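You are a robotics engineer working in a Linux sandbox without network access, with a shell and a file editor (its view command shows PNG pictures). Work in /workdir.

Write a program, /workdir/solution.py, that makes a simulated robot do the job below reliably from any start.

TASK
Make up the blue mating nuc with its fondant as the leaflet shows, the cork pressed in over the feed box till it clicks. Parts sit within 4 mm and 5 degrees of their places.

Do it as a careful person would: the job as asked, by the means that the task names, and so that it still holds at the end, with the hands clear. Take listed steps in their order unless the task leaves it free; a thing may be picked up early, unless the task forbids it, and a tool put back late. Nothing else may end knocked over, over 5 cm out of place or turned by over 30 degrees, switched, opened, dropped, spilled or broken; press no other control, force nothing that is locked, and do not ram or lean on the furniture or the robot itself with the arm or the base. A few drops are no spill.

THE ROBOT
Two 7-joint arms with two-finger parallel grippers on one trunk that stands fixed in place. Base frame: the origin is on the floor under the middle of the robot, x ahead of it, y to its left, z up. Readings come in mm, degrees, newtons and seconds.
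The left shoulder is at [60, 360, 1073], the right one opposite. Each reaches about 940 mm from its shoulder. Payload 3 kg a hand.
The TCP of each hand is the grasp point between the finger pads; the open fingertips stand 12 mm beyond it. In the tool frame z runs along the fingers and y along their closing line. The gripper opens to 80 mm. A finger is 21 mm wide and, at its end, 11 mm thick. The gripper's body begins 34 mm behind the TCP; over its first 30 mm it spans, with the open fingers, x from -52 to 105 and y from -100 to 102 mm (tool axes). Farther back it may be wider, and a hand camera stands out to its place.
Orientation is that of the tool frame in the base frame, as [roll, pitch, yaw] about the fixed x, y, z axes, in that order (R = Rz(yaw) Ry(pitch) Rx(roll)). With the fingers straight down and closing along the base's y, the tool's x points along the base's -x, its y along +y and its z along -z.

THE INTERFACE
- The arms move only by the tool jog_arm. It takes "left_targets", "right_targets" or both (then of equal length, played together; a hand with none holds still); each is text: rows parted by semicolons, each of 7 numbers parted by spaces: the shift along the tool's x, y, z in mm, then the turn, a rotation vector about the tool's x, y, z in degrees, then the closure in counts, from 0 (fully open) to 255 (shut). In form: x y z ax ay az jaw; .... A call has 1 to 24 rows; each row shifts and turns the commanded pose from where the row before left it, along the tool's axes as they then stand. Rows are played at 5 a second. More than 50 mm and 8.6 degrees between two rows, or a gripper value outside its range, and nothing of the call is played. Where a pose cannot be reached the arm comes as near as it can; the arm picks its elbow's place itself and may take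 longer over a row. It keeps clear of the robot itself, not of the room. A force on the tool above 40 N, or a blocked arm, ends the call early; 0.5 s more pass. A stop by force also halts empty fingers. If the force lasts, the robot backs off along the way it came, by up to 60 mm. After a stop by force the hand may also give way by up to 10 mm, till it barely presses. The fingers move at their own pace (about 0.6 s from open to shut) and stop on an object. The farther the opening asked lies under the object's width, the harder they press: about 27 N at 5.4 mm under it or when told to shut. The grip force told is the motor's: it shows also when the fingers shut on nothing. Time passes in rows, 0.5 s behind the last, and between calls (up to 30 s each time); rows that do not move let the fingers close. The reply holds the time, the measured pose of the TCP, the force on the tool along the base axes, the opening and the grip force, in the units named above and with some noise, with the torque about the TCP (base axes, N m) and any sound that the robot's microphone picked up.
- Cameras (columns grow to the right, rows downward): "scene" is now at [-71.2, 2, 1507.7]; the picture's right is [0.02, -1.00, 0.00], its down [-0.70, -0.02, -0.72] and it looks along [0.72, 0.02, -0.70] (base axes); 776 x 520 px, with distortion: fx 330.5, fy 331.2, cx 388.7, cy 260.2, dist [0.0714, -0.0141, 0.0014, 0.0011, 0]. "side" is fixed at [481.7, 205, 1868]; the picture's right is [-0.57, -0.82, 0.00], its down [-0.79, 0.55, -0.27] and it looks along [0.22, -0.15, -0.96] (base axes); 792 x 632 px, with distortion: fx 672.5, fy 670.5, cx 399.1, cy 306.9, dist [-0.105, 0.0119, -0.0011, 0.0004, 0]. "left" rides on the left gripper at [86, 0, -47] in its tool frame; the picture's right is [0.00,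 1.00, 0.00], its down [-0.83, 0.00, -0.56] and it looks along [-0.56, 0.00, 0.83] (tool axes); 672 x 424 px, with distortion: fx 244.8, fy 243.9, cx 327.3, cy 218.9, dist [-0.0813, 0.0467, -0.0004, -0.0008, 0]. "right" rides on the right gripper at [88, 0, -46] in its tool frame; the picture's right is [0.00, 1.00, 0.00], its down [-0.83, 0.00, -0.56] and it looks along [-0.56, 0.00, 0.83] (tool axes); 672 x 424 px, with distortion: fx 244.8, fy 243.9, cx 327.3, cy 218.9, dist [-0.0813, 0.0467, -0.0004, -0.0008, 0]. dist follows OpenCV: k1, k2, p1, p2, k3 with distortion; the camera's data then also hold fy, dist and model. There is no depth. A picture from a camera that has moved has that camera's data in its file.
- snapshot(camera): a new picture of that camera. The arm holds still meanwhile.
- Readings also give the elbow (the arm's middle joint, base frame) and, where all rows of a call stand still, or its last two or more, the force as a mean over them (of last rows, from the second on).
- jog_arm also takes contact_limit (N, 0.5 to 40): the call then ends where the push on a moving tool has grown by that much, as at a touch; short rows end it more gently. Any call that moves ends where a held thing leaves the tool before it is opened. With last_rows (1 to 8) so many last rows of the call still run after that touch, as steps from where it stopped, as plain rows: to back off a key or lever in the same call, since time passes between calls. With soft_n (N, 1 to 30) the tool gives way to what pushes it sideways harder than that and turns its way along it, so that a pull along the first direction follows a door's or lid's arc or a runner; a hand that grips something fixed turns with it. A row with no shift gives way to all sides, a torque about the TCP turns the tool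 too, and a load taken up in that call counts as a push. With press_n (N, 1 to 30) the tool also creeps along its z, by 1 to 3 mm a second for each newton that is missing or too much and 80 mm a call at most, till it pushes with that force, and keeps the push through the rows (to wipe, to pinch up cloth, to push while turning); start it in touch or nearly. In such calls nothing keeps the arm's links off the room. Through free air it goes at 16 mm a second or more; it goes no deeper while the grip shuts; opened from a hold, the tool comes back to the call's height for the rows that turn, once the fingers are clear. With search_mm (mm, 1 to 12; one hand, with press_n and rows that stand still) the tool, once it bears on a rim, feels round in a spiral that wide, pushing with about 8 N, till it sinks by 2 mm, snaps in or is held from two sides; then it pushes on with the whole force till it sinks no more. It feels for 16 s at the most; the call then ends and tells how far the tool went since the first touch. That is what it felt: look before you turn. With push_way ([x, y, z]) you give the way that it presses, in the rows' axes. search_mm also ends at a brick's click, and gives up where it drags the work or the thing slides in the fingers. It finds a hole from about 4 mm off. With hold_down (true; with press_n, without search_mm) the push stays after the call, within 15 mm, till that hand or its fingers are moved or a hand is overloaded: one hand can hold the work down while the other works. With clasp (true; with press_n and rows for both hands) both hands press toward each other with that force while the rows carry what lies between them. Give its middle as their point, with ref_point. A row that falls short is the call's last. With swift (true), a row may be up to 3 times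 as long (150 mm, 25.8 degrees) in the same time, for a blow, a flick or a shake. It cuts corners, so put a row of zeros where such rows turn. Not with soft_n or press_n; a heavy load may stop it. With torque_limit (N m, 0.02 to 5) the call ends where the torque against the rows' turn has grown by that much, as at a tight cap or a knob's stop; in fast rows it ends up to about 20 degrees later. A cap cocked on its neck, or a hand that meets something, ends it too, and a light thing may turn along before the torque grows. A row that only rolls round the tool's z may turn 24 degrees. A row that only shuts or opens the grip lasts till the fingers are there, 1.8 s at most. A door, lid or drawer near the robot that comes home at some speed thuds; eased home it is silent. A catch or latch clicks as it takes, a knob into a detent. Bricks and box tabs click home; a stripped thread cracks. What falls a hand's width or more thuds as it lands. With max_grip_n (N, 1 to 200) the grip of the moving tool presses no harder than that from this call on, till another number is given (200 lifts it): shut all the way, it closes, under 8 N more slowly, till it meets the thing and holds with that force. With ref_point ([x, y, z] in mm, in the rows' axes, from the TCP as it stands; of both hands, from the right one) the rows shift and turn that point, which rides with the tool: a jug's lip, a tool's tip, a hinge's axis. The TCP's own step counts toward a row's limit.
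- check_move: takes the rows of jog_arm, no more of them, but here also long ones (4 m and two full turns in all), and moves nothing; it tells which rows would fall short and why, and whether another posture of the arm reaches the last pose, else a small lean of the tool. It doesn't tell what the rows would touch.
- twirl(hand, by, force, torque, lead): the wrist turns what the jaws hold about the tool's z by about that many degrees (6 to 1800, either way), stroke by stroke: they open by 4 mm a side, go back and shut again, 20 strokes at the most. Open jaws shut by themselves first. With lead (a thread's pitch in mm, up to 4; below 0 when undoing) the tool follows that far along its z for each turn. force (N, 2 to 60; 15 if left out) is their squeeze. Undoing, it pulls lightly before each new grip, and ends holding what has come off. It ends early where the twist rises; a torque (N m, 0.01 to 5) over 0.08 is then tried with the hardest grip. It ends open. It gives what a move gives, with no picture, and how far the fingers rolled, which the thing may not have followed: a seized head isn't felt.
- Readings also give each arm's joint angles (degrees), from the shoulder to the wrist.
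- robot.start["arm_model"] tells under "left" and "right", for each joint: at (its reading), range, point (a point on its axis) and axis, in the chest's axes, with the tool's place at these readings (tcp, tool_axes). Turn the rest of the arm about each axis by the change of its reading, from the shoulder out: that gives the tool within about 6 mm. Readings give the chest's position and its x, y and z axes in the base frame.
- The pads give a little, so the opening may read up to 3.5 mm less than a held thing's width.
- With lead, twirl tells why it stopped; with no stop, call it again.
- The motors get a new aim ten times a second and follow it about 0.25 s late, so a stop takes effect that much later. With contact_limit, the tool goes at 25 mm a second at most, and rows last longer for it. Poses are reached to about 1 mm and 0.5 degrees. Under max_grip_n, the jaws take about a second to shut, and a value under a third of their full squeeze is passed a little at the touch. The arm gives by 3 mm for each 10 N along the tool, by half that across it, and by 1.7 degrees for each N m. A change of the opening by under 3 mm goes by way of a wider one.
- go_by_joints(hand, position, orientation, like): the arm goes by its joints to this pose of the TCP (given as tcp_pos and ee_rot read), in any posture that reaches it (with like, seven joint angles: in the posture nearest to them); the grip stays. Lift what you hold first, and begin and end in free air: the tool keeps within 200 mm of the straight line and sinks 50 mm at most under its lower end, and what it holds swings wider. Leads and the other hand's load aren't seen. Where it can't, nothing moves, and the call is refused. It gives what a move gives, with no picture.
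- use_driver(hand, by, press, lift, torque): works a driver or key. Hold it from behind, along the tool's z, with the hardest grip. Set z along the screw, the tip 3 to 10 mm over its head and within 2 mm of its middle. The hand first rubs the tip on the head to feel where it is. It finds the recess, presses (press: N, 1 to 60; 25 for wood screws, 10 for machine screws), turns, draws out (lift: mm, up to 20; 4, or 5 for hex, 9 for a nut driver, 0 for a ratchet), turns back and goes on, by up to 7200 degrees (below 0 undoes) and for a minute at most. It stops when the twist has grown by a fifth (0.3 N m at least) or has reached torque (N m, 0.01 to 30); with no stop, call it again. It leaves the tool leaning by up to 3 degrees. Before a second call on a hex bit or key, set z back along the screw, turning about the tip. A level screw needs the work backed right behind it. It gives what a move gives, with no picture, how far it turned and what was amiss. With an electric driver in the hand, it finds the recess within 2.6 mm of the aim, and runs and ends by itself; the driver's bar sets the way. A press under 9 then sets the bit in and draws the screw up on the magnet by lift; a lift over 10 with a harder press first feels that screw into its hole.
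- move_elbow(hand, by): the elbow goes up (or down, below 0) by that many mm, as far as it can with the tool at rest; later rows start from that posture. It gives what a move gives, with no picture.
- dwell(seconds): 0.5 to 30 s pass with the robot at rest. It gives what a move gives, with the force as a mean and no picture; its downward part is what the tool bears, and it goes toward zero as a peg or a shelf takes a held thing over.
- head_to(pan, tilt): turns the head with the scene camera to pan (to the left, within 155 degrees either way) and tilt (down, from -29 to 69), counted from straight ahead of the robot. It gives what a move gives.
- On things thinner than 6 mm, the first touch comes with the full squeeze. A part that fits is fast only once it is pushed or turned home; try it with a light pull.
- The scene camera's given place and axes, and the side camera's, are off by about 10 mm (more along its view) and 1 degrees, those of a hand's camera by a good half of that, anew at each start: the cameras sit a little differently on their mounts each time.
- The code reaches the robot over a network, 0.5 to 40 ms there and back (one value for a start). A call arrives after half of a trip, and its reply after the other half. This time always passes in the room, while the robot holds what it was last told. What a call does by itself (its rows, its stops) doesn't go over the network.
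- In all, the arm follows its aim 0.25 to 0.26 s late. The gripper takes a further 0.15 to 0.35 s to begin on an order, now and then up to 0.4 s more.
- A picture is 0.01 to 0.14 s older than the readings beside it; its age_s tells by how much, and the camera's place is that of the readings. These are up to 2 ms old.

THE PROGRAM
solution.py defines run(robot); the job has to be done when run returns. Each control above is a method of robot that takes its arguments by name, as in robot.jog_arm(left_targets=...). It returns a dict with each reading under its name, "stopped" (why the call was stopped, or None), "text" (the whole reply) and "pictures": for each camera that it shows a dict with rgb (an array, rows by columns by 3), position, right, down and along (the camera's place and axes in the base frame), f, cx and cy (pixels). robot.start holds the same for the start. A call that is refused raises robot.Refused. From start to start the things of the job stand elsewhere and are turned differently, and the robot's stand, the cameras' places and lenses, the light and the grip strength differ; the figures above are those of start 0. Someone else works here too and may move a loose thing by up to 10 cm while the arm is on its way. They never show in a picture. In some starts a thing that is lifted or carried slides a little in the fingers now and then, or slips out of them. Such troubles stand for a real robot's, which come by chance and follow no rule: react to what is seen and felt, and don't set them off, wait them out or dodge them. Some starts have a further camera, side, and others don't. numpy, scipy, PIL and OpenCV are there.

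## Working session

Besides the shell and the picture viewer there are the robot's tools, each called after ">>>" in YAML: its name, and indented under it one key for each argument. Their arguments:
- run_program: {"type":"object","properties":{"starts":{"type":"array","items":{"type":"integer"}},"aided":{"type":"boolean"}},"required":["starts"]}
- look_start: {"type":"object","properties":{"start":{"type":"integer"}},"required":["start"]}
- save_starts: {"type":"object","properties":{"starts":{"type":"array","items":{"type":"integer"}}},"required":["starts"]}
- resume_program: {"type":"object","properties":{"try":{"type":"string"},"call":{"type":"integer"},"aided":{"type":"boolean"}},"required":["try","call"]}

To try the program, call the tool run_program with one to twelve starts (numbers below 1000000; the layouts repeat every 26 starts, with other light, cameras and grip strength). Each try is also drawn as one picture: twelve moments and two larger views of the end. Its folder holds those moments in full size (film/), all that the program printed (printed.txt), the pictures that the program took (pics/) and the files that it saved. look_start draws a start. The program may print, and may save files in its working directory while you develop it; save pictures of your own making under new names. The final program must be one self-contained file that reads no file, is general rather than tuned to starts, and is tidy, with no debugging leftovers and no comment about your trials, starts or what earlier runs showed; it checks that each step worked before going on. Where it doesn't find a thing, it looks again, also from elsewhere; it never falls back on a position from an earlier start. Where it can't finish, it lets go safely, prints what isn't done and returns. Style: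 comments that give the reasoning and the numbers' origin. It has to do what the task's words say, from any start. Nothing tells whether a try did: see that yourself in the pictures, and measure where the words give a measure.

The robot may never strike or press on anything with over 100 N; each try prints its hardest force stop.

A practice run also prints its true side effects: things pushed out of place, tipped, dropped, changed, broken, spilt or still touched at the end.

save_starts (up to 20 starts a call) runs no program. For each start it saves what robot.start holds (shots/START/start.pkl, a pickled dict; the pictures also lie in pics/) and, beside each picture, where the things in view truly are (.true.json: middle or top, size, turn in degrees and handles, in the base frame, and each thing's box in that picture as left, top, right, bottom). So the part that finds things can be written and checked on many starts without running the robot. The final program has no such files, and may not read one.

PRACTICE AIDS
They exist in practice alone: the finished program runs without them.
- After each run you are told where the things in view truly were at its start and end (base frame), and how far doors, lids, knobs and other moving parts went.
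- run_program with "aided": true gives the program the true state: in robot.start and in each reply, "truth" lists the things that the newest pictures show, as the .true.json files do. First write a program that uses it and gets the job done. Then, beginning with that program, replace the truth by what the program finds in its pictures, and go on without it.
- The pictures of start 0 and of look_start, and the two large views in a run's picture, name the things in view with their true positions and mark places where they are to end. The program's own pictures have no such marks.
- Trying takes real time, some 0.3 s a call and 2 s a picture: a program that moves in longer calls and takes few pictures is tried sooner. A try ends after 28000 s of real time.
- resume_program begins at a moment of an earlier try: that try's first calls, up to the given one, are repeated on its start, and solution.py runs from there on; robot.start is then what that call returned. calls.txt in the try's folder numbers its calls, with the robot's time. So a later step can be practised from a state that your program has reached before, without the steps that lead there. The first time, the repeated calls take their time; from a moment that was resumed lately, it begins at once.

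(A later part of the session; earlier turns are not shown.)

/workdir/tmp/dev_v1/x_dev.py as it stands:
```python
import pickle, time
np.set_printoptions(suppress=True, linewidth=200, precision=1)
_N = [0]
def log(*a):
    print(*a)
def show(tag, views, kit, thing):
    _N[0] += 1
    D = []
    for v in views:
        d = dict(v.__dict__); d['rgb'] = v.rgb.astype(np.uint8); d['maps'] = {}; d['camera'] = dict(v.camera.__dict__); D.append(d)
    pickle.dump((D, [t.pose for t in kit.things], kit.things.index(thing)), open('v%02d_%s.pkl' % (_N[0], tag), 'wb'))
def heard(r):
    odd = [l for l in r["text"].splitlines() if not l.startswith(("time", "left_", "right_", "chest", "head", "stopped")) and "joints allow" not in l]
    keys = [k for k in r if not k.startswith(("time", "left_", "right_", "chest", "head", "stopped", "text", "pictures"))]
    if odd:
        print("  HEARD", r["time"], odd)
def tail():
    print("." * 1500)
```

```bash
cd /workdir; sed -n 1,330p dev/p7_job.py
```

```text
# ---------------------------------------------------------------------------
# The job
# ---------------------------------------------------------------------------
class Step:
    """A part and its seat in the frame of its host.

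    mouths are the heights over the seat at which it enters an opening, and play is how far from
    the seat it can come to rest. It is let go over the point beside the seat that is given as entry,
    and the opened fingers leave by way of parting; both are in the axes of the seat.
    """

    def __init__(self, thing, host, local, mouths, play=1.5, entry=(0, 0), parting=(0, 0)):
        self.thing, self.host, self.local, self.mouths, self.play = thing, host, local, mouths, play
        self.aside, self.parting = shift(*entry), np.array(parting)

    @property
    def seat(self):
        return self.host.pose @ self.local

    @property
    def entry(self):
        return self.seat @ self.aside

    @property
    def goal(self):
        """The seat, the way round that the part lies."""
        return self.thing.nearest_twin(self.seat, self.thing.pose)

    def miss(self):
        """How far the worst corner of the part is from its place."""
        points = corners([self.thing.shape.bounds])
        return np.linalg.norm(apply(self.thing.pose, points) - apply(self.goal, points), axis=1).max()

    def within_sliding(self):
        """Whether the part lies level on its seat, or so near it that the fingertips can slide it there."""
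        off = six_of(inverse(self.goal) @ self.thing.pose)
        return abs(off[2]) < 3.5 and norm(off[3:5]) < 4 and abs(off[5]) < 20 and norm(off[:2]) < (55 if self.thing.presses else 4)

    def fulfilled(self):
        """Whether the part sits within the 4 mm and 5 degrees that the task allows, less a margin for the cameras."""
        middle = shift(*self.thing.shape.middle)
        off = six_of(inverse(self.goal @ middle) @ self.thing.pose @ middle)
        return norm(off[:3]) < 3.6 and (norm(off[3:]) < 4.5 or self.thing.shape is CORK)


def parking(thing, local, **details):
    """The step that puts a plate or a frame into one of its berths."""
    return Step(thing, thing.holder, local, [thing.holder.shape.size[2] - local[2, 3]], **details)


class Job:
    def __init__(self, robot):
        self.rig, self.kit = Rig(robot), Kit()
        self.survey = []  # the latest pictures of the whole bench
        self.fresh = False  # whether nothing has been moved since they were taken
        self.shunned = set()  # grips that have failed
        self.held = None  # the plan of the part that is in a hand
        self.doubts = {}  # what to report about parts that are in place but perhaps not quite right

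    # -- Moving about --------------------------------------------------------
    def travel(self, arm, goal, load=np.zeros((0, 3)), make_way=True):
        """Go to goal over the top of everything; load are the corners of a held thing in the tool frame."""
        outline = np.vstack([HAND, load])
        # The forearms lead back to their own shoulders, so the arms are clear while the hands keep their order along y.
        mine = arm.sign * goal[1, 3] - np.linalg.norm((outline @ goal[:3, :3].T)[:, :2], axis=1).max()
        if make_way and mine < (arm.sign * apply(arm.other.pose, HAND)[:, 1]).max() + 50:
            self.stand_aside(arm.other)

        # A load that is turned over on the way may hang lower there than at either end.
        hang = min((load @ pose[2, :3]).min(initial=0) for pose in arm.path([goal], 45))

        def aloft(pose):
            return raised(pose, max(0.0, self.kit.cruise - pose[2, 3] - min(hang, (HAND @ pose[2, :3]).min())))

        for _ in range(3):
            if norm((arm.aim - arm.pose)[:3, 3]) > 3:
                arm.aim = arm.pose  # each push leaves the two apart by what the arm gave
            if arm.twisted:
                arm.go(raised(aloft(arm.aim), 70), rest=2)  # going by the joints, the hand may sink 50 mm
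                arm.untwist()
            way = [aloft(arm.aim), aloft(goal), goal]
            if norm((arm.coordinates(arm.aim) - arm.coordinates(goal))[3:]) > 30:
                # Far out there is no reach to spare for turning the hand, so it turns nearer in.
                way[1:1] = [arm.drawn_in(end, 720) for end in way[:2]]
            if not arm.go(*way, rest=2):
                raise Trouble("the part slipped out" if len(load) and not arm.holding else "the arm was stopped")
            log("  at", arm.side, self.rig.last["time"], arm.coordinates(goal).round(), np.round(arm.reading("joint angles")))  # dev
            arm.tidy_elbow()
            off = six_of(inverse(goal) @ arm.pose)
            if norm(off[:3]) < 10 and norm(off[3:]) < 4:
                return
            log("  short", off, arm.reading("joint angles"))  # dev
            # The shoulder may have run into its stop, from which it is freed close in.
            arm.go(arm.drawn_in(aloft(arm.aim), 480), rest=2)
            arm.tidy_elbow()
        raise Trouble("the arm does not get there")

    def stand_aside(self, arm):
        self.travel(arm, tool([620, 660 * arm.sign, 1060], -90 * arm.sign), make_way=False)

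    def look_from(self, arm, eye, yaw, lean):
        self.travel(arm, arm.eased(camera_at(np.array(eye, float), yaw, lean)))
        return arm.snapshot()

    def watch(self, arm, step):
        """Put the arm's camera beside the seat, low enough to see under the hand that works there."""
        seat = step.seat
        yaw = heading(self.kit.nuc.pose) + (0 if arm.sign > 0 else 180)
        back = -turn(z=yaw)[:3, 0]
        # The watching fingers reach 105 mm ahead of their camera; that leaves 85 between the hands.
        eye = seat[:3, 3] + back * (190 + max(100, ((apply(arm.other.pose, HAND) - seat[:3, 3]) @ back).max()))
        eye[2] = max(seat[2, 3] + step.mouths[0] + step.thing.shape.size[2] + 45, self.kit.cruise + 60)
        self.travel(arm, arm.eased(camera_at(eye, yaw, -30)), make_way=False)

    # -- Taking stock --------------------------------------------------------
    def overview(self):
        """From 460 mm up, a picture in front of each shoulder shows all of the bench within reach."""
        return [self.look_from(arm, [700, 280 * arm.sign, TABLE + 460], 180, 34) for arm in self.rig.arms]

    def other_views(self):
        """Nearer pictures, from places that see past whatever hid a thing from the overview."""
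        for (x, y, lean), arm in itertools.product(((600, 120, 25), (780, 400, 34), (600, 480, 25), (780, 100, 34)), self.rig.arms):
            yield self.look_from(arm, [x, y * arm.sign, TABLE + 360], 180, lean)

    def views_round(self, arm, point):
        """Three pictures of a place from 300 mm over the bench, or 180 over a high place, each from another side."""
        over = shift(point[0], point[1], max(TABLE + 300, point[2] + 180))
        # Beyond the shoulder's line the wrist does not turn so far, and the three sides turn outward with the arm.
        outward = max(0.0, np.degrees(np.arctan2(arm.sign * point[1] - 360, point[0] - 150))) * arm.sign
        self.stand_aside(arm.other)
        return [self.look_from(arm, apply(over @ turn(z=outward), eye), outward + yaw, lean)
                for eye, yaw, lean in (([40, 0, 0], 180, 25), ([0, 80 * arm.sign, 0], -90 * arm.sign, 0), ([-80, 0, 0], 0, 0))]

    def calibrate(self):
        """Find the nuc, and measure on it how the cameras sit."""
        nuc = self.kit.nuc
        self.survey = self.overview()
        for view in self.survey:
            view.camera.grey = view.bench_colour()
        for view in itertools.chain(self.survey, self.other_views()):
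            # Before this the edges are a few pixels off, so a lower credit has to do.
            pose, worth = find(self.kit, nuc, [view], None)
            log("nuc", pose is not None and six_of(pose), round(worth, 2))  # dev
            if worth > 0.4:
                close = [view for arm in self.rig.arms for view in self.views_round(arm, pose[:3, 3])]
                pose = calibrate(close, NUC, pose)
                log("cal", six_of(pose), [six_of(a.camera.error) for a in self.rig.arms], min(support([v], NUC, pose) for v in close))  # dev
                if min(support([view], NUC, pose) for view in close) > 0.6:
                    nuc.pose = pose
                    return
        raise Trouble("the nuc is not to be seen")

    def take_stock(self):
        """Find in the survey everything that is not yet built in."""
        kit = self.kit
        last = {thing: thing.pose for thing in kit.things if not thing.placed}
        for thing in kit.things[1:]:
            if not thing.placed:
                thing.pose = thing.base = None
        for thing, pose in last.items():
            if thing.astray is None and not self.seek(thing, self.survey, pose) and not thing.grips and pose is not None:
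                thing.pose = pose  # hidden as it may be, it is still in the way
        self.fresh = True
        show("stock", self.survey, kit, kit.nuc)  # dev

    def resurvey(self):
        self.survey = self.overview()
        self.take_stock()

    def seek(self, thing, views, last=None):
        kit = self.kit
        pose, worth = find(kit, thing, views, last)
        log("  found", thing.name, pose is not None and six_of(pose)[[0, 1, 5]], round(worth, 2))  # dev
        if worth > SEEN:
            kit.relocate(thing, pose)
        for held in kit.known:
            if held.base is None and (berth := berth_of(held, held.pose)) is not None:
                held.base = held.holder
                if held is not thing:
                    held.pose = fit_in_berth(views, held, berth, kit.around(held))
        return worth > SEEN

    def search(self, *things):
        """Look from elsewhere for those of the things that the survey did not show."""
        views = self.other_views()
        while missing := [thing for thing in things if thing.pose is None]:
            if (view := next(views, None)) is None:
                raise Trouble(f"the {missing[0].name} is not to be seen")
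            for thing in missing:
                self.seek(thing, [view])

    def track_down(self, step):
        """Find a part that is astray: look from all round at the likeliest place, till close views bear it out."""
        kit, thing, views, looked = self.kit, step.thing, list(self.survey), []
        places = [thing.astray + way for way in ([0, 0, 0], [0, 170, 0], [0, -170, 0], [150, 0, 0])]

        def new(place):
            return all(norm((place - spot)[:2]) > 90 for spot in looked)

        for _ in range(5):
            thing.pose, worth = find_fallen(kit, thing, views)
            log("  fallen", thing.pose is not None and (apply(thing.pose, thing.shape.middle), thing.pose[2, :3] * 100), round(worth, 2))  # dev
            if looked:
                # A part that fell into its seat shows too little there for that search.
                pose, seated = pose_near_seat(kit, thing, step.entry, step.play, views[2:])
                if seated > max(worth, 0.4) and np.any(tints(views, thing, pose, kit.around(thing)) > 0.5):
                    thing.pose, worth = pose, seated
            if worth > 0.4:
                outline = apply(thing.pose, corners([thing.shape.bounds]))
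                places.insert(0, np.r_[outline.mean(0)[:2], outline[:, 2].max()])
                if worth > SEEN - 0.05 and not new(places[0]):
                    show("fallen", views, kit, thing)  # dev
                    if step.within_sliding():
                        thing.base, thing.astray = step.host, None
                    return
            for place in itertools.islice(filter(new, places), 1):
                looked.append(place)
                views += self.views_round(self.rig.arms[int(place[1] < 0)], place)
        thing.pose = None
        raise Lost(f"the {thing.name} has fallen and is not to be seen")

    # -- Taking a part -------------------------------------------------------
    def stance(self, thing):
        """The pose in which a thing is gripped: the fingers straighten a plate that leans in its slot."""
        return upright(thing.pose) if thing.base is self.kit.block else thing.pose

    def planner(self, thing, start=None):
        """A planner for the thing as it lies, or as it would stand upright at start."""
        grips = thing.grips + (thing.spare_grips if start is None and thing.astray is not None else [])
        start = self.stance(thing) if start is None else start
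        return Planner(self.rig.arms, self.kit, thing, start, [grip for grip in grips if grip not in self.shunned])

    def confirm(self, thing, view):
        """Check in a close view that a thing and its neighbours are where they were, and note its exact pose."""
        kit = self.kit
        # The hand that takes a plate sees it edge-on, so there the block has to tell.
        anchor = kit.block if thing.base is kit.block else thing
        show("take", [view], kit, thing)  # dev
        if thing.astray is not None:
            if gone(kit, thing, view):  # one view would not place it better than those from all round
                raise Trouble(f"the {thing.name} is not where it was")
        elif not in_place(kit, anchor, [view]) or shifted(kit, anchor, view):
            self.seek(anchor, [view])  # a close view may tell more than the next survey
            raise Trouble(f"the {anchor.name} is not where it was")
        for other in kit.known:
            if not self.fresh and other.base is None and norm((other.pose - thing.pose)[:2, 3]) < 300 and gone(kit, other, view):
                raise Trouble(f"the {other.name} is not where it was")

    def approach(self, arm, thing, grip):
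        """Bring the hand to 45 mm over a grip on the thing, looking from cruising height and from there."""
        def standoff():
            across = (self.stance(thing) @ grip.hold)[:3, 1]
            way = UP - across * across[2]  # along the faces that it pinches, which slant on a thing that leans
            return shift(*45 * way / norm(way)) @ self.stance(thing) @ grip.take

        self.travel(arm, raised(standoff(), max(5, self.kit.cruise - thing.pose[2, 3] - 45)))
        self.confirm(thing, arm.snapshot())
        if not arm.go(standoff(), step=25, rest=2):
            raise Trouble("the arm was stopped")
        self.confirm(thing, arm.snapshot())
        self.fresh = False

    def grasp(self, plan, pose):
        """Feel in from close by and shut the fingers on a thing that has that pose."""
        arm, goal = plan.arm, pose @ plan.grip.take
        if arm.shift_to(goal, step=5, contact_limit=5):
            arm.settle(goal)
        elif (goal - arm.pose)[:3, 3] @ goal[:3, 2] > 3:
            raise Trouble("the fingers met something")
        arm.set_opening(0)
        log(" grip", arm.width, plan.grip.width, arm.reading("grasp_force"), arm.reading("ft_force"))  # dev
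        # The pads give by up to 3.5 mm; a grip that has yet to swing in line reads wider.
        if not arm.holding or not -4 < arm.width - plan.grip.width < 5:
            raise Trouble("the fingers missed it")

    def take(self, plan):
        thing, arm = plan.thing, plan.arm
        log(" plan", arm.side, arm.coordinates(self.stance(thing) @ plan.grip.take), "open", plan.opening, "price", round(plan.price, 1))  # dev
        arm.opening = plan.opening
        self.approach(arm, thing, plan.grip)
        plan.origin = self.stance(thing)
        self.shunned.add(plan.grip)
        self.grasp(plan, plan.origin)
        self.held, thing.pose, thing.base = plan, None, None
        if not (arm.go(raised(arm.aim, 30), step=10) and arm.holding):
            raise Trouble("it did not come up")
        self.shunned.discard(plan.grip)

    def hand_over(self, giver, pose, step):
        """Pick a part up as it lies and hold it out to the other hand, which takes it by its top. Gives that hand's plan."""
        kit, thing, arm = self.kit, giver.thing, giver.arm.other
        places = list(itertools.islice(free_places(kit, thing, self.survey), 40)) or [upright(thing.pose)]
        self.take(giver)
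        self.stand_aside(arm)
        self.carry(giver, pose)
        for measured in (False, True):
            if not (taker := plan_taking_over(kit, giver, pose, step.entry)):
                raise Trouble(f"the other hand does not get at the {thing.name}")
            arm.opening = taker.opening
            log(" taker", arm.side, arm.coordinates(pose @ taker.grip.take), "price", round(taker.price, 1))  # dev
            self.travel(arm, pose @ taker.grip.take @ shift(z=-150), make_way=False)
            if not giver.arm.holding:
                raise Trouble("the part slipped out")
            if not measured:
                views = [giver.arm.snapshot(), arm.snapshot()]
                pose = pose_in_hand(kit, thing, giver.arm.pose, giver.grip, views)
                giver.grip = Grip(giver.grip.take, inverse(pose) @ giver.arm.pose, giver.grip.width, 0)
                thing.pose = pose; show("pass", views, kit, thing); thing.pose = None  # dev
        try:
            arm.go(pose @ taker.grip.take @ shift(z=-35), step=25, rest=2)
            self.grasp(taker, pose)
            taker.origin = min(places, key=lambda place: arm.strain(place @ taker.grip.hold))
            self.held, arm = taker, giver.arm
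        finally:
            # Whichever hand is not to keep it lets go and draws straight back.
            arm.set_opening(min(80, arm.width + RELEASE))
            arm.go(arm.aim @ shift(z=-160), step=25, rest=2)
        return taker

    def slide(self, thing, goal, arm, press):
        """Drag a thing to goal with the fingertips pressed on it: the rubber holds it better than its floor does."""
        log(" slide", arm.side, six_of(inverse(thing.pose) @ goal)[[0, 1, 5]], arm.coordinates(thing.pose @ press.take))  # dev
        arm.opening = press.width
        touch = thing.pose @ press.take
        self.travel(arm, raised(touch, 30))
        arm.settle(raised(touch, 12))
        if arm.go(raised(arm.aim, -18), step=1.5, contact_limit=2):
            raise Trouble(f"the {thing.name} is not where it was")
        # The bench holds nearly as well as the rubber, which creeps there unless it presses hard and moves briskly.
        force, pace = (7, 1.3) if thing.placed else (14, 12)
```

```bash
cd /workdir; sed -n 330,640p dev/p7_job.py; cat dev/x_dev.py dev/x_exp.py
```

```text
        force, pace = (7, 1.3) if thing.placed else (14, 12)
        push = {"press_n": force, "push_way": list(-arm.aim[2, :3])}
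        arm.go(rest=4, **push)
        end = upright(goal) @ inverse(upright(thing.pose)) @ arm.aim
        end[2, 3] = arm.aim[2, 3]
        arm.go(end, step=pace, rest=3, **push)
        arm.go(raised(arm.aim, 8), step=4, rest=0)
        arm.go(raised(arm.aim, 60), step=20, rest=2)
        self.kit.relocate(thing, goal)
        self.fresh = False

    def draw_nearer(self, step, price):
        """Slide a lid that is hard to reach to where a hand takes it for under that price. False if there is no such place."""
        kit, thing = self.kit, step.thing
        others = kit.around(thing)
        for length, angle in itertools.product(range(30, 160, 20), (180, 155, 205, 130, 230, 105, 255, 80, 280)):
            way = turn(z=angle)[:3, 0]
            poses = [shift(*way * part) @ thing.pose for part in range(10, length + 1, 10)]
            # It may start close to a neighbour, but not come closer.
            margin = min(10, room(thing.pose, thing.shape.boxes, others))
            if all(room(pose, thing.shape.boxes, others) > margin for pose in poses):
                if self.planner(thing, poses[-1]).to(step.entry, price) and (means := plan_slide(self.rig.arms, kit, thing, poses[-1])):
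                    self.slide(thing, poses[-1], *means)
                    return True
        return False

    def relay(self, step):
        """Set the part down where a hand can take it on to its seat. False if there is no such place."""
        thing, planner = step.thing, self.planner(step.thing)
        if thing.holder or planner.prices.min() == np.inf:
            return False
        for place in itertools.islice(free_places(self.kit, thing, self.survey), 60):
            if (plan := planner.to(place, 25)) and self.planner(thing, place).to(step.entry, 12):
                log(" relay", six_of(place))  # dev
                self.take(plan)
                self.set_down(plan, place @ plan.twin)
                return True
        return False

    def free_vent(self):
        """The tall excluder keeps the hand from the vent beside it, so it moves over to the block's far slot.

        There its top has 7 mm of play, and the hand needs that too: the parting finger tips it outward.
        """
        kit = self.kit
        far = max(kit.excluder.berths, key=lambda berth: norm((kit.block.pose @ berth - kit.vent.pose)[:3, 3]))
        self.accomplish(parking(kit.excluder, far, parting=(np.sign(far[0, 3]) * 8, 0)))

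    # -- Putting it down -----------------------------------------------------
    def carry(self, plan, pose):
        self.travel(plan.arm, pose @ inverse(plan.hold), apply(plan.hold, corners([plan.thing.shape.bounds])))

    def let_go(self, plan, pose, parting=(0, 0, 0)):
        arm = plan.arm
        arm.set_opening(plan.grip.width + RELEASE)
        self.held, plan.thing.pose = None, pose
        if pose[2, 2] > 0.995:
            plan.thing.astray = None
        if any(parting):
            arm.go(shift(*parting) @ arm.aim, step=2, rest=3)
        arm.go(raised(arm.aim, 60), step=20, rest=2)

    def set_down(self, plan, pose):
        """Lower a held thing to pose or till it touches, and leave it there."""
        self.carry(plan, raised(pose, 25))
        down = pose @ inverse(plan.hold)
        last = headroom(down, hand_boxes(plan.grip.width + RELEASE), self.kit.around())
        plan.arm.shift_to(raised(down, last or -1), step=3, contact_limit=3)
        self.let_go(plan, pose)

    def put_back(self, plan):
        if (berth := berth_of(plan.thing, plan.origin)) is not None:
            plan.twin = inverse(berth) @ plan.thing.nearest_twin(berth, plan.origin)
            with contextlib.suppress(Trouble):
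                self.insert(plan, parking(plan.thing, inverse(plan.thing.holder.pose) @ berth))
        if self.held and plan.arm.holding:
            self.set_down(plan, plan.origin)

    def free_hands(self):
        if self.held and self.held.arm.holding:
            self.put_back(self.held)
        if self.held:
            self.held.thing.lose(self.held.arm.pose[:3, 3])
            self.held = None
        for arm in self.rig.arms:
            if arm.opening == 0:
                arm.set_opening(min(80, arm.width + RELEASE))

    def measure(self, plan, step):
        """See with both cameras where the host stands and how the part hangs in the fingers."""
        kit, arm, thing = self.kit, plan.arm, step.thing
        views = [arm.snapshot(), arm.other.snapshot()]
        thing.pose = pose_in_hand(kit, thing, arm.pose, plan.grip, views)
        plan.hold = inverse(arm.pose) @ thing.pose
        # Cover and roof hide the rim, which is what places the nuc best.
        found = in_place(kit, step.host, views, 4 if thing in kit.lids else 0)
        show("hold", views, kit, thing)  # dev
        thing.pose = None
        if not found:
            raise Trouble(f"the {step.host.name} is not where it was")

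    def lower(self, plan, step, offset):
        """Ease the part into its seat, as far as the fingers have room. False if it caught on a rim."""
        arm, foot = plan.arm, plan.hold[:3, 3]
        seated = step.entry @ shift(*offset) @ plan.twin @ inverse(plan.hold)
        last = headroom(seated, hand_boxes(plan.grip.width + RELEASE), self.kit.around())
        # A part that has slid in the fingers touches down early. Well under the last rim, that is taken for its floor.
        low_enough = seated[2, 3] + last + (np.clip(step.mouths[-1] - 4, 3, 12) if step.mouths[-1] else 12)
        for mouth in step.mouths:
            # It stops 3 mm over each opening that it enters or is let fall into, to line up.
            over = max(mouth + 3, last)
            if not arm.shift_to(raised(seated, over), foot, step=5, contact_limit=10):
                return arm.pose[2, 3] < low_enough
            arm.settle(raised(seated, over), foot, (0.45, 0.7, 1.2), step.seat[:3, :3])
            if over > last and not arm.go(raised(arm.aim, max(-7, last - over)), step=1.5, contact_limit=4):
                return arm.pose[2, 3] < low_enough
        left = arm.pose[2, 3] - seated[2, 3] - last
        if left < 10 or arm.go(raised(arm.aim, 8 - left), step=5, contact_limit=12):
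            left = arm.pose[2, 3] - seated[2, 3] - (last or -2)
            if left > 1:
                arm.go(raised(arm.aim, -left), step=1.5, contact_limit=3)
        log("  down", round(last, 1), apply(inverse(step.entry), (arm.pose @ plan.hold)[:3, 3]), arm.reading("ft_force"), arm.width)  # dev
        return arm.pose[2, 3] < low_enough

    def insert(self, plan, step):
        arm = plan.arm

        def over():
            return raised(step.entry @ plan.twin, step.mouths[0] + 20)

        self.carry(plan, over())
        self.watch(arm.other, step)
        # Should it catch although freshly measured, it is tried a little to each side.
        for offset in ((0, 0), (0, 0), (0.8, 0), (-0.8, 0), (0, 1.2), (0, -1.2), (1.6, 0), (-1.6, 0)):
            if arm.holding:
                self.measure(plan, step)
            down = arm.holding and self.lower(plan, step, offset)
            if not arm.holding:
                raise Trouble("the part slipped out")
            if down:
                self.let_go(plan, step.entry @ plan.twin, step.seat[:3, :2] @ step.parting)
                return
            arm.shift_to(over() @ inverse(plan.hold), step=15, rest=2)
        raise Trouble("it does not go in")

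    def press(self, step):
        """Push the cork home with the shut fingertips: with 15 N, or up to 30 N while no click has been heard."""
        arm = self.rig.nearest(step.seat)
        touch = tool(apply(step.seat, [0, 0, CORK.bounds[1, 2]]), arm.coordinates(arm.aim)[5]) @ shift(z=-TIP)
        arm.opening = 0
        self.travel(arm, raised(touch, 40))
        arm.settle(raised(touch, 10))
        arm.go(raised(arm.aim, -14), step=1.5, contact_limit=3)
        # The arm gives 3 mm for each 10 N, so each step adds about 5 N.
        while arm.reading("ft_force")[2] < (15 if self.rig.clicks else 30) and arm.aim[2, 3] > touch[2, 3] - 18:
            if not arm.go(raised(arm.aim, -2), rest=2):
                break
        log("  pressed", round(arm.pose[2, 3] - touch[2, 3], 1), arm.reading("ft_force"), self.rig.clicks)  # dev
        proud = arm.pose[2, 3] - touch[2, 3] > 2
        arm.go(raised(touch, 60), step=20, rest=2)
        arm.set_opening(40)
        if proud and not self.rig.clicks:
            step.thing.lose(touch[:3, 3])  # it may be the wrong way up
            raise Trouble("the cork does not go home")
        self.watch(arm.other, step)

    # -- Checking ------------------------------------------------------------
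    def inspect(self, step):
        """See where the part has come to rest: by the hand over it and the watching one, else from all round."""
        kit, thing, worth = self.kit, step.thing, 0.0
        arm = self.rig.nearest(thing.pose)
        if norm((arm.pose - thing.pose)[:3, 3]) < 260:
            views = [arm.snapshot(), arm.other.snapshot()]
            pose, worth = pose_near_seat(kit, thing, upright(thing.pose), step.play, views)
        if worth < 0.35:
            log("  unsure", round(worth, 2))  # dev
            views = self.views_round(arm, thing.pose[:3, 3])
            pose, worth = pose_near_seat(kit, thing, upright(thing.pose), step.play, views)
        thing.pose, thing.base = pose, step.host if pose[2, 3] < step.seat[2, 3] + 4 else None
        log(" placed", six_of(inverse(step.goal @ shift(*thing.shape.middle)) @ pose @ shift(*thing.shape.middle)), round(worth, 2))  # dev
        show("done", views, kit, thing)  # dev
        if worth < 0.3:
            thing.lose(pose[:3, 3])
            raise Trouble(f"the {thing.name} is not to be seen at its seat")

    def align(self, step):
        """Slide a part that lies loose on its seat till its corners are within 2 mm of their places."""
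        for tries in range(4):
            good = step.miss() < 2 or (tries > 1 and step.miss() < 3)
            if good or not (means := plan_slide(self.rig.arms, self.kit, step.thing, step.goal)):
                break
            self.slide(step.thing, step.goal, *means)
            self.watch(means[0].other, step)
            self.inspect(step)

    # -- The steps -----------------------------------------------------------
    def bring(self, step):
        """Take the part to its seat; False if it was only moved to where that will be easier."""
        kit, thing = self.kit, step.thing
        self.search(thing)
        planner = self.planner(thing)
        plan = planner.to(step.entry, 60)
        if not plan and thing is kit.vent and thing.base is kit.excluder.base is kit.block:
            self.free_vent()
            plan = self.planner(thing).to(step.entry)
        price = plan.price if plan else np.inf
        on_bench = abs(thing.pose[2, 3] - TABLE) < 3 and thing.pose[2, 2] > 0.995
        if price > 13 and thing in kit.lids and on_bench and planner.prices.min() > 8:
            if self.draw_nearer(step, 9) or self.draw_nearer(step, price - 4):
                return False
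        if price > 14 and thing.astray is not None and (handover := plan_handover(kit, planner, step.entry)):
            plan = self.hand_over(*handover, step)
        elif price > 20 and self.relay(step):
            return False
        elif plan:
            self.take(plan)
        else:
            self.shunned.clear()  # they deserve another try if there is nothing else
            raise Trouble(f"no hand gets at the {thing.name}")
        self.rig.clicks = 0
        self.insert(plan, step)
        return True

    def attempt(self, step):
        thing = step.thing
        self.search(step.host)
        if thing.astray is not None:
            self.track_down(step)
        if not (thing.placed or self.bring(step)):
            self.resurvey()
            return False
        self.inspect(step)
        if thing.base is step.host and step.play > 3:
            self.align(step)
        if thing is self.kit.cork and thing.placed:
            self.press(step)
            self.inspect(step)
        return thing.base is step.host

    def accomplish(self, step):
        """Try till the part sits. After any trouble the hands are emptied and the whole bench is looked over again."""
        thing, troubled, last = step.thing, False, step.seat
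        for tries in range(8):
            last = last if thing.pose is None else thing.pose
            try:
                if troubled:
                    self.free_hands()
                    if tries >= 3 and not thing.placed and thing.astray is None:
                        thing.lose(last[:3, 3])  # it may have been knocked over, and only seem to stand
                    self.resurvey()
                    troubled = False
                if self.attempt(step):
                    return
            except Trouble as trouble:
                log("TROUBLE", thing.name, trouble, "t", self.rig.last["time"])  # dev
                troubled, reason = True, trouble
        raise reason if troubled else Trouble(f"the {thing.name} does not stay on its seat")

    def steps(self):
        """The leaflet's steps in their order."""
        kit, nuc = self.kit, self.kit.nuc
        yield Step(kit.gate, nuc, shift(GATE_X, 0, 8), [112])
        yield Step(kit.vent, nuc, shift(VENT_X, 0, 50), [70])
        yield Step(kit.excluder, nuc, shift(EXCLUDER_X, 0, FLOOR), [RIM - FLOOR])
        yield Step(kit.feed_box, nuc, shift(FEED_X, 0, FLOOR), [RIM - FLOOR])
        # Only in the middle of the feed box can the fingers follow a block down. The second has
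        # to fall the last 35 mm beside the first and may jostle it, so that is looked at again.
        first = Step(kit.fondant[0], nuc, shift(FEED_X, 23.5, 16), [RIM - 16], 9, (0, -23.5))
        yield first
        yield Step(kit.fondant[1], nuc, shift(FEED_X, -23.5, 16), [RIM - 16], 9, (0, -1))
        yield first
        for frame, x in zip(kit.frames, FRAME_XS[::-1]):
            yield Step(frame, nuc, shift(x, 0, 25), [95, 11])
        cover = Step(kit.cover, nuc, shift(z=RIM), [0], 9)
        yield cover
        yield Step(kit.cork, kit.cover, shift(HOLE_X, 0, 0), [5])
        yield cover  # nothing but friction holds it while the cork is pressed
        yield Step(kit.roof, nuc, shift(z=111), [30, 9], 3)

    def build(self):
        self.calibrate()
        self.take_stock()
        with contextlib.suppress(Trouble):  # what stays hidden may show once other parts are out of the way
            self.search(*self.kit.things)
        for step in itertools.islice(self.steps(), FIRST, None):
            log("STEP", step.thing.name, "t", self.rig.last["time"])  # dev
            self.accomplish(step)
            self.doubts.pop(step.thing, None)
            if step.thing.placed and not step.fulfilled():
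                self.doubts[step.thing] = f"The {step.thing.name} may sit more than 4 mm or 5 degrees from its place."
            elif step.thing is self.kit.cork and not self.rig.clicks:
                self.doubts[step.thing] = "The cork was pressed in, but no click was heard."

    def run(self):
        faults = Trouble, Lost, self.rig.robot.Refused
        try:
            self.build()
        except faults as fault:
            print(f"Stopped: {fault}.")
        for tidy in (self.free_hands, *(functools.partial(self.stand_aside, arm) for arm in self.rig.arms)):
            with contextlib.suppress(*faults):
                tidy()
        undone = [thing.name for thing in self.kit.things if thing.grips and not thing.placed]
        print(f"Not in place: {', '.join(undone)}." if undone else "The nuc is made up.", *self.doubts.values())


def run(robot):
    guarded(Job(robot).run)  # dev
import pickle, time
np.set_printoptions(suppress=True, linewidth=200, precision=1)
_N = [0, 0]
FIRST = 0
def log(*a):
    with open('log.txt', 'a') as f: print(*a, file=f)
def show(tag, views, kit, thing):
    _N[0] += 1
    D = []
    for v in views:
        d = dict(v.__dict__); d['rgb'] = v.rgb.astype(np.uint8); d['maps'] = {}; d['camera'] = dict(v.camera.__dict__); D.append(d)
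    ix = lambda t: None if t is None else kit.things.index(t)
    pickle.dump((D, [t.pose for t in kit.things], ix(thing), [ix(t.base) for t in kit.things]), open('v%03d_%s.pkl' % (_N[0], tag), 'wb'))
    log("   [v%d]" % _N[0])
def heard(r, arguments):
    _N[1] += 1
    odd = [l[:170] for l in r["text"].splitlines() if not l.startswith(("time", "left_", "right_", "chest", "head", "stopped", "hardest", "stops so")) and "joints allow" not in l]
    if odd:
        log("  HEARD", r["time"], odd, r.get("heard"))
def guarded(f):
    import traceback
    try:
        f()
    except Exception as e:
        log(traceback.format_exc()[-700:]); print("CRASH", repr(e))
class Dropper(Job):
    """Experiment: lets chosen parts topple on the free bench, then recovers."""
    def insert(self, plan, step):
        th, kit = plan.thing, self.kit
        if th in self.victims and step.host is not th.holder:
            self.victims.remove(th)
            th.pose = plan.origin
            spots = list(itertools.islice(free_places(kit, th, self.survey), 200)); th.pose = None
            spots = [p for p in spots if plan.arm.strain(raised(p, 60) @ plan.grip.hold) < 3 and 630 < p[0, 3] < 790] or [upright(plan.origin)]
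            big = np.array([box(5, 5, (0, 50))])
            spot = max(spots, key=lambda p: min(150, room(p, big, kit.around())) + self.rng.uniform(0, 10))
            tilts = [(0, s * 48, 0) for s in (1, -1)] + ([(s * 48, 0, 0) for s in (1, -1)] if th.shape.size[0] > 30 else [])
            goals = [spot @ turn(z=z) @ turn(*t) for t in tilts for z in range(0, 360, 45)]
            goals = [raised(g, TABLE + (40 if th is not kit.cork else 110) - apply(g, corners([th.shape.bounds]))[:, 2].min()) for g in goals]
            goals = [g for g in goals if plan.arm.strain(g @ plan.grip.hold) < 4 and room(g @ plan.grip.hold, hand_boxes(80), kit.around() + [BENCH_TOP]) > 8
                     and room(g, th.shape.boxes, kit.around()) > 8 and forearm_free(plan.arm, g @ plan.grip.hold, kit.around())]
            if goals:
                self.carry(plan, goals[self.rng.integers(len(goals))])
                plan.arm.set_opening(min(80, plan.grip.width + 40))
                plan.arm.go(plan.arm.aim @ shift(z=-60), step=15, rest=3)
                log("DROPPED", th.name, plan.arm.pose[:3, 3])
                raise Trouble("scripted drop")
            log("NO DROP", th.name)
        super().insert(plan, step)

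    def build(self):
        self.calibrate(); self.take_stock(); kit = self.kit
        with contextlib.suppress(Trouble):
            self.search(*kit.things)
        self.rng = np.random.default_rng(int(kit.nuc.pose[0, 3] * 100))
        first = False
        self.victims = [kit.gate, kit.feed_box, *kit.fondant] if first else [*kit.frames[:2], kit.cork, kit.roof]
        todo = self.victims + ([] if first else [kit.cover])
        for step in self.steps():
            if step.thing in todo:
                log("STEP", step.thing.name, "t", self.rig.last["time"])
                try:
                    self.accomplish(step)
                except (Trouble, Lost) as e:
                    log("GAVE UP", step.thing.name, e); self.free_hands()
                    if step.thing in (kit.feed_box, kit.cover): return

def run(robot):
    guarded(Dropper(robot).run)
```

```bash
cd /workdir; cat dev/p5_find.py dev/p5b_fallen.py; cat tmp/d5.py; cat dev/t_plan.py; cat dev/lg2.sh
```

```text
# ---------------------------------------------------------------------------
# Finding the things
# ---------------------------------------------------------------------------
BENCH = (760.0, 0.0), (260.0, 720.0)  # middle and half size of the part of the bench that the arms reach
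SEEN = 0.5  # the credit from which a thing counts as seen; true fits get 0.65 to 1


def berth_at(thing, pose, holder_pose):
    """The berth in which the thing stands if it and its holder have these poses, or None."""
    if holder_pose is not None:
        for berth in holder_pose @ np.array(thing.berths):
            if np.all(np.abs(apply(inverse(berth), pose[:3, 3])) < [20, 25, 5]) and abs(berth[:3, 0] @ pose[:3, 0]) > 0.95:
                return berth
    return None


def berth_of(thing, pose):
    return berth_at(thing, pose, thing.holder.pose) if thing.holder else None


def best_fit(kit, thing, views, poses, coarse=None):
    """The best of these rough poses once fitted, and its credit. coarse is a view to fit them to first."""
    riders = [rider for rider in kit.known if rider.rides_on(thing)]
    strangers = kit.around(thing, thing.holder, *riders, *(held for held in kit.things if held.holder is thing))

    def clashes(pose, slack):
        return any(gap(pose, thing.shape.boxes, *other) < -slack for other in strangers)

    best = None, 0.0
    for pose in poses:
        # Two things cannot be in one place, give or take the error of a rough and of a fitted pose.
        if not clashes(pose, 8):
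            others = kit.around(thing, *riders)
            others += [(pose @ inverse(thing.pose) @ rider.pose, rider.shape.boxes) for rider in riders]
            if (berth := berth_of(thing, pose)) is not None:
                pose = fit_in_berth(views, thing, berth, others)
            else:
                pose = fit_resting(views, thing, fit_resting([coarse], thing, pose, others) if coarse else pose, others)
            # The dark holders are hard to see, but each part that stands in one of their berths speaks for them.
            tenants = sum(berth_at(held, held.pose, pose) is not None for held in kit.known if held.holder is thing)
            worth = credit(views, thing, pose, others) + 0.15 * tenants
            if worth > best[1] and not clashes(pose, 3):
                best = pose, worth
    return best


def hints(kit, thing):
    """Where a thing may be, going by its holder or by what it holds."""
    if thing.holder and thing.holder.pose is not None:
        return [thing.holder.pose @ berth for berth in thing.berths]
    for held in kit.known:
        if held.holder is thing and not held.placed:
            # Before its holder is known, a plate may be placed 10 mm off across its slot, and a frame along its bar.
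            doubt = np.eye(3)[0 if held.shape.thin else 1]
            return [upright(held.pose) @ shift(*off * doubt) @ inverse(berth) for off in (0, 8, -8) for berth in held.berths]
    return []


def find(kit, thing, views, last):
    """Look for a thing in the views: where it was last, where others suggest, then all over the bench."""
    best = None, 0.0
    for poses in ([] if last is None else [upright(last)], hints(kit, thing)):
        best = max(best, best_fit(kit, thing, views, poses), key=lambda fit: fit[1])
        if best[1] > SEEN + 0.1:
            return best
    alike = [other for other in kit.known if other.colour == thing.colour and other is not thing]
    rest = shift(z=TABLE + (thing.berths[0][2, 3] if thing.berths else 0))
    for view in views:
        poses = proposals(view, view.without(view.tint(thing.colour), alike), thing, rest, *BENCH, 7)
        best = max(best, best_fit(kit, thing, views, poses, view), key=lambda fit: fit[1])
        if best[1] > 0.85:
            break
    return best


def in_place(kit, thing, views, trust=0.0):
    """Fit a thing afresh where it is believed to be; False if the views do not show it there.

    A shift of less than trust mm is put down to the views, and the thing keeps its pose.
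    """
    others = kit.around(thing)
    pose = fit_resting(views, thing, thing.pose, others)
    worth = credit(views, thing, pose, others)
    log("  see", thing.name, six_of(inverse(thing.pose) @ pose)[[0, 1, 5]], round(worth, 2))  # dev
    if worth < SEEN - 0.1:
        return False
    if norm((pose - thing.pose)[:3, 3]) >= trust:
        kit.relocate(thing, pose)
    return True


def shifted(kit, thing, view):
    """Whether the thing fits better somewhere along its own sides, where most of its edges would still line up."""
    others = kit.around(thing, thing.holder)
    for axis in (0, 1):
        pose = sweep([view], thing.shape, thing.pose, thing.pose, {axis: span(110, 2)}, 1.5, others)
        if norm((pose - thing.pose)[:3, 3]) > 6:
            worths = [credit([view], thing, p, others) for p in (thing.pose, fit_resting([view], thing, pose, others))]
            log("  shifted?", thing.name, six_of(inverse(thing.pose) @ pose)[:2], np.round(100 * np.array(worths)))  # dev
            if worths[1] > worths[0]:
                return True
    return False


def gone(kit, thing, view):
    """Whether the view shows a good part of the thing's place, and bare bench there rather than its colour."""
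    core = apply(thing.pose, thing.shape.core)
    core = core[view.sees(core, kit.around(thing))]
    own, bare = (view.values(view.tint(colour), core).sum() for colour in (thing.colour, GREY))
    return len(core) > len(thing.shape.core) / 2 and own < 0.4 * len(core) < bare


def pose_near_seat(kit, thing, seat, play, views):
    """Where a part has come to rest that was let go over its seat, and the credit of that pose.

    If it went down, it lies level within play mm of the seat; caught on a rim it stands clearly higher.
    """
    others, fits = kit.around(thing), []
    if thing.shape.thin:
        views = [view for view in views if abs(apply(inverse(seat), view.pose[:3, 3])[0]) > 50]  # edge-on, a plate tells nothing
    for rise in (0, 5) if thing.shape is CORK else (0, 11, 18, 26):
        level, reach = raised(seat, rise), 9 if rise else play
        swing = np.degrees(2 * play / norm(thing.shape.size[:2])) if thing.presses and not rise else 0
        ranges = {0: span(reach, 1.5), 1: span(reach, 1.5), 5: np.unique(np.linspace(-swing, swing, 9))}
        first = sweep(views, thing.shape, level, level, ranges, 1.2, others)
        sigma = [2, 2, 2.5, 3, 3, 2] if rise else [min(2, play / 2)] * 2 + [0.3, 0.3, 0.3, 2]
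        pose = refine(views, thing.shape, first, first @ shift(z=thing.shape.size[2]), sigma, others)
        if not rise and thing.shape.thin:
            fits.append((pose, support(views, thing.shape, pose, others)))  # down in its slot it shows hardly any colour
        elif not rise or (pose - seat)[2, 3] > min(7, rise - 1):
            fits.append((pose, credit(views, thing, pose, others)))
    log("  fits", np.array([100 * fit[1] for fit in fits]).astype(int))  # dev
    # The other fits have more freedom, so they must do clearly better.
    return max(fits, key=lambda fit: fit[1] + 0.2 * (fit is fits[0]))


def pose_in_hand(kit, thing, tool_pose, grip, views):
    """How a part hangs in the fingers. Between flat pads it can only slide and swivel."""
    shape, others = thing.shape, kit.around(thing)
    guess, pads = tool_pose @ inverse(grip.hold), tool_pose @ shift(z=TIP - 8)
    slid = sweep(views, shape, guess, guess, {2: span(10.5, 1.5) - 7.5}, 1.2, others)
    if shape is CORK:
        # Its round edges tell too little for more than the slide downward.
        pose = refine(views, shape, guess, guess, [0.2, 0.2, 6, 0, 0, 0], others, first=slid)
        log(" held", six_of(inverse(guess) @ pose), round(credit(views, thing, pose, others), 2))  # dev
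        return pose
    # The pads lie flat on a plate while they hold 12 mm of it; on less, or on a narrow bar, they can rock.
    depth = shape.size[2] - apply(inverse(slid) @ tool_pose, [0, 0, TIP])[2]
    tilt = 0 if shape.thin and depth > 12 else 2
    wide = sweep(views, shape, guess, pads, {0: span(9, 3), 2: span(12, 3) + 6, 4: span(12, 2)}, 2.5, others)
    fits = []
    for first in (slid, wide):
        first = sweep(views, shape, first, pads, {0: span(2, 1), 2: span(2, 1), 3: span(tilt, 1), 4: span(2, 1)}, 1.2, others)
        pose = refine(views, shape, guess, pads, [6, 0.7, 6, tilt, 6, 0.3 + tilt / 3], others, first=first)
        fits.append((pose, credit(views, thing, pose, others)))
    # Sliding down is the likelier, so the freer fit must do clearly better.
    pose, worth = max(fits, key=lambda fit: fit[1] + 0.05 * (fit is fits[0]))
    log(" held", six_of(inverse(pads) @ pose @ inverse(guess) @ pads), round(worth, 2))  # dev
    return pose
# ---------------------------------------------------------------------------
# Finding a part that has fallen and may lie any way up
# ---------------------------------------------------------------------------
CELL = 6.0  # of the grid in which the views are laid over each other
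SQUARE = poses_of(Rotation.create_group("O"))  # the 24 ways to turn a cube


def confusable(one, two):
    """Whether two colours overlap."""
    a, b = np.reshape(one, (-1, 1, 3, 2)), np.reshape(two, (1, -1, 3, 2))
    return (np.maximum(a[..., 0], b[..., 0]) < np.minimum(a[..., 1], b[..., 1])).all(2).any()


def likelihood(kit, thing, views):
    """A grid round where the thing went astray, and how far the views agree that it fills each point (-1 to 1)."""
    # Parts bounce up to about 250 mm. The leaflet stands beyond 970, where no hand reaches anyway.
    axes = np.arange(500, 970, CELL), thing.astray[1] + span(330, CELL), TABLE + np.arange(1.5, 230, CELL)
    grid = np.stack(np.meshgrid(*axes, indexing="ij"), -1)
    points, others = grid.reshape(-1, 3), kit.around(thing)
    alike = [other for other in kit.known if other is not thing and confusable(thing.colour, other.colour)]
    pro, contra = np.zeros((2, len(points)))
    for view in views:
        tint = cv2.morphologyEx(view.tint(thing.colour), cv2.MORPH_CLOSE, np.ones((5, 5)))  # fills the plates' slits
        seen = view.sees(points, others)
        # In front of a known thing of like colour, the colour tells little.
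        pro[seen] += view.values(0.8 * view.without(tint, alike) + 0.2 * tint, points[seen])
        contra[seen] += 1 - view.values(tint, points[seen])
    return grid, ((pro - contra - 0.2) / (pro + contra + 1)).reshape(grid.shape[:3])


def flatness(poses):
    """1 for a thing that lies level on one of its sides, fading out by 15 degrees."""
    return np.abs(poses[..., 2, :3]).max(-1) ** 60


def climb(shape, poses, score, steps, dice):
    """Shake each pose by ever smaller steps (mm), keeping what scores better. The best come first."""
    middle, worth = shift(*shape.middle), score(poses)
    for step in steps:
        turns, shifts = dice.normal(0, step, (2, len(poses), 3))
        tried = poses @ middle @ poses_of(Rotation.from_rotvec(turns * 2.5 / norm(shape.size)), shifts) @ inverse(middle)
        new = score(tried)
        poses, worth = np.where((new > worth)[:, None, None], tried, poses), np.maximum(new, worth)
    return poses[np.argsort(-worth)]


def distinct(shape, poses, apart, count):
    """The first poses that do not fill the same space as an earlier one, to within that distance."""
    chosen, places = [], apply_all(poses, corners([shape.bounds]))
    while len(poses) and len(chosen) < count:
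        chosen.append(poses[0])
        far = np.linalg.norm(places[:, :, None] - places[0], axis=3).min(2).max(1) > apart
        poses, places = poses[far], places[far]
    return np.array(chosen)


def rough_poses(kit, thing, views):
    """Draw random poses to the thing's colour and then to its edges, and give the best."""
    shape, dice = thing.shape, np.random.default_rng(len(views))
    grid, values = likelihood(kit, thing, views)
    if not len(likely := grid[values > 0.1]):
        return
    values = np.pad(values, 1, constant_values=-1)
    shell = shape.middle + np.array([way for way in itertools.product((-1, 0, 1), repeat=3) if any(way)]) * (shape.size / 2 + 10)

    def lookup(places):
        cell = np.clip(((places - grid[0, 0, 0]) / CELL + 1.5).astype(int), 0, np.array(values.shape) - 1)
        return values[cell[..., 0], cell[..., 1], cell[..., 2]]

    def colour(poses):
        """The colour has to fill the thing and end round it; and what has fallen lies low, and mostly flat."""
        inside, outside = apply_all(poses, shape.core[:60]), apply_all(poses, shell)
        rest = flatness(poses) / 10 - (inside[..., 2].mean(1) - TABLE) / 500
        return lookup(inside).mean(1) - np.maximum(lookup(outside), 0).mean(1) + rest

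    def edges(blur):
        few = np.linspace(0, len(shape.points) - 1, 70).astype(int)
        grains = [(view, view.grain(blur) + directions(view.tint(thing.colour), blur) / 2) for view in views]
        return lambda poses: colour(poses) / 2 + np.mean([view.agreement(shape, few, poses, grain) for view, grain in grains], 0)

    flat = poses_of(Rotation.from_euler("z", dice.uniform(0, 7, (6000, 1)))) @ dice.choice(SQUARE, 6000)
    poses = np.concatenate([flat, poses_of(Rotation.from_quat(dice.normal(size=(6000, 4))))])
    poses[:, :3, 3] = dice.choice(likely, 12000) - np.einsum("nij,nj->ni", poses[:, :3, :3], dice.choice(shape.core, 12000))
    poses = climb(shape, poses, colour, [12] * 4, dice)[:2000]
    poses = distinct(shape, climb(shape, poses, colour, np.linspace(10, 2, 50), dice), 12, 200)
    poses = distinct(shape, climb(shape, poses, edges(4.0), np.linspace(5, 1, 40), dice), 8, 5)
    # A thing fills about the same space turned over or end for end, so each is tried those ways too.
    flips = SQUARE[np.abs(np.abs(SQUARE[:, :3, :3]) @ shape.size - shape.size).max(1) < 35]
    pivot = shift(*shape.points.mean(0))
    flips, fine = pivot @ flips @ inverse(pivot), edges(1.5)
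    for pose in poses:
        yield from climb(shape, pose @ flips, fine, np.linspace(3, 0.5, 60), dice)[:4]


def handle_shows(views, pose, others):
    """Whether there is wood wherever the roof's handle would be in sight (-1 to 1): white on white, its edges tell too little."""
    core, screens = apply(pose, HANDLE.core), [*others, (pose, ROOF.boxes[:-1])]
    shown = np.concatenate([view.values(view.tint(PINE), core)[view.sees(core, screens)] for view in views])
    return (2 * shown.sum() - len(shown)) / (len(shown) + 30)


def find_fallen(kit, thing, views):
    """The pose of a thing that is astray, and its credit."""
    shape, others, fits = thing.shape, kit.around(thing), [(0.0, None, 0.0)]
    for pose in rough_poses(kit, thing, views):
        pose = refine(views, shape, pose, pose @ shift(*shape.middle), [4] * 6, others, (4, 3, 2, 1.5, 1.5))
        core = apply(pose, shape.core)
        buried = sum(other.shape.contains(apply(inverse(other.pose), core)) for other in kit.known if other is not thing)
        if np.mean(buried + (core[:, 2] < TABLE - 3)) < 0.15:
            worth = credit(views, thing, pose, others)
            # Where the views leave a doubt, lying level is likelier than not, and right way up than upside down.
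            rank = worth + support(views, shape, pose, others) + flatness(pose) / 8 + pose[2, 2] / 50
            # It has to rest on something, neither floating nor sunk in by more than the 1.5 mm that a fit errs.
            rank -= np.clip(abs(room(pose, shape.boxes, [*others, BENCH_TOP])) - 1.5, 0, 5) / 16
            rank += handle_shows(views, pose, others) / 3 if thing is kit.roof else 0
            # Of the turns that leave it the same, the one whose sides stand upright suits the fingers.
            fits.append((rank, min(pose @ thing.twins, key=lambda twin: abs(twin[2, 1])), worth))
    return max(fits, key=lambda fit: fit[0])[1:]
exec(open('dev/t_rec.py').read().split("for k,(run")[0])
np.set_printoptions(suppress=True,precision=2)
M=rb.start['arm_model']
def fk(side,q):
    m=M[side]; T=np.eye(4); out=[]
    for at,p,a,v in zip(m['at'],m['point'],m['axis'],q):
        out.append((apply(T,p)+[0,0,1073],T[:3,:3]@a)); T=T@shift(*p)@turn(*np.array(a)*(v-at))@shift(*-np.array(p))
    return out,apply(T,m['tcp'])+[0,0,1073]
print({k:np.round(v,2).tolist() for k,v in M['right'].items() if k in('axis','at')})
for f in ('161','155'):
    L=open(f'runs/033_start{f}/log.txt').read().split('forearm leant')[0]; l=[x for x in L.split('\n') if x.startswith('  at right')][-1]
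    q=[float(x) for x in re.findall(r'\[(.*?)\]',l)[1].split()]; o,t=fk('right',q); print(l,'\n tcp',t,'elbow',o[3][0],'wrist',o[4][0],'j5',o[4][1],'j6',o[5][1])
exec(open('dev/t_load.py').read())
for f in ['p1_geom','p2_parts','p3_vision','p4_robot','p5_find','p6_plan']: exec(open(f'dev/{f}.py').read())
def truekit(s):
    kit=Kit();T=truth(s);used=[]
    for th in kit.things:
        for i,t in enumerate(T):
            if (t['name']=='mating nuc' if th is kit.nuc else th.name in t['name']) and i not in used: th.pose=truepose(t);used.append(i);break
    kit.block.pose=upright(kit.excluder.pose)@shift(0,0,-6)
    if kit.stand.pose is None: kit.stand.pose=shift(*np.mean([f.pose[:3,3] for f in kit.frames],0))@turn(z=heading(kit.frames[0].pose))@shift(z=-24)
    return kit
class Rb: pass
if __name__=='__main__':
  for s in map(int,sys.argv[1:]):
    rb=Rb();rb.start=pickle.load(open(f'shots/{s}/start.pkl','rb'));g=Rig(rb);kit=truekit(s);N=kit.nuc.pose;out=[];t0=time.time()
    seq=[(kit.gate,N@shift(GATE_X,0,8)),(kit.excluder,kit.block.pose@shift(-55,0,6)),(kit.vent,N@shift(VENT_X,0,50)),(kit.excluder,N@shift(EXCLUDER_X,0,12)),(kit.feed_box,N@shift(FEED_X,0,12))]
    seq+=[(f,N@shift(FEED_X,y,16)) for f,y in zip(kit.fondant,(0,-23.5))]+[(f,N@shift(x,0,25)) for f,x in zip(kit.frames,FRAME_XS)]
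    seq+=[(kit.cover,N@shift(z=120)),(kit.cork,N@shift(70,0,120)),(kit.roof,N@shift(z=111))]
    for th,seat in seq:
        if os.environ.get('LAST') and th not in (kit.cover,kit.roof): th.pose=seat; continue
        p=Planner(g.arms,kit,th,upright(th.pose),th.grips).to(seat,60)
        if p:
            c=p.arm.coordinates(upright(th.pose)@p.grip.take)
            out.append('%s %s%d,%d/%.0f'%(th.name.split()[0][:4],p.arm.side[0].upper(),round(c[4]),round(c[3]),p.price)+(str(apply(p.grip.take,[0,0,TIP]).round().astype(int)) if th in (kit.cover,kit.roof) else ''))
        else: out.append(th.name.upper()+'!!!')
        th.pose=seat if th is not kit.fondant[0] else seat@shift(y=23.5)
        if os.environ.get('FIRST') and th is kit.fondant[1]: break
    print(s,'%.0fs'%(time.time()-t0),' '.join(out))
#!/bin/bash
bash /workdir/dev/lg.sh $1 | grep -v "see \|fits\|down\|shifted\|elbow\|heard: \(thud\|snap\)" | sed 's/array//g; s/(\[/[/g; s/\])/]/g; s/\([0-9]\)\.[0-9]* /\1 /g; s/\([0-9]\)\.[0-9]*,/\1/g; s/\([0-9]\)\.[0-9]*\]/\1]/g; s/hand out of reach, approached as far as the arm can/OOR/; s/ goal.*//' | cut -c1-${2:-120}
```

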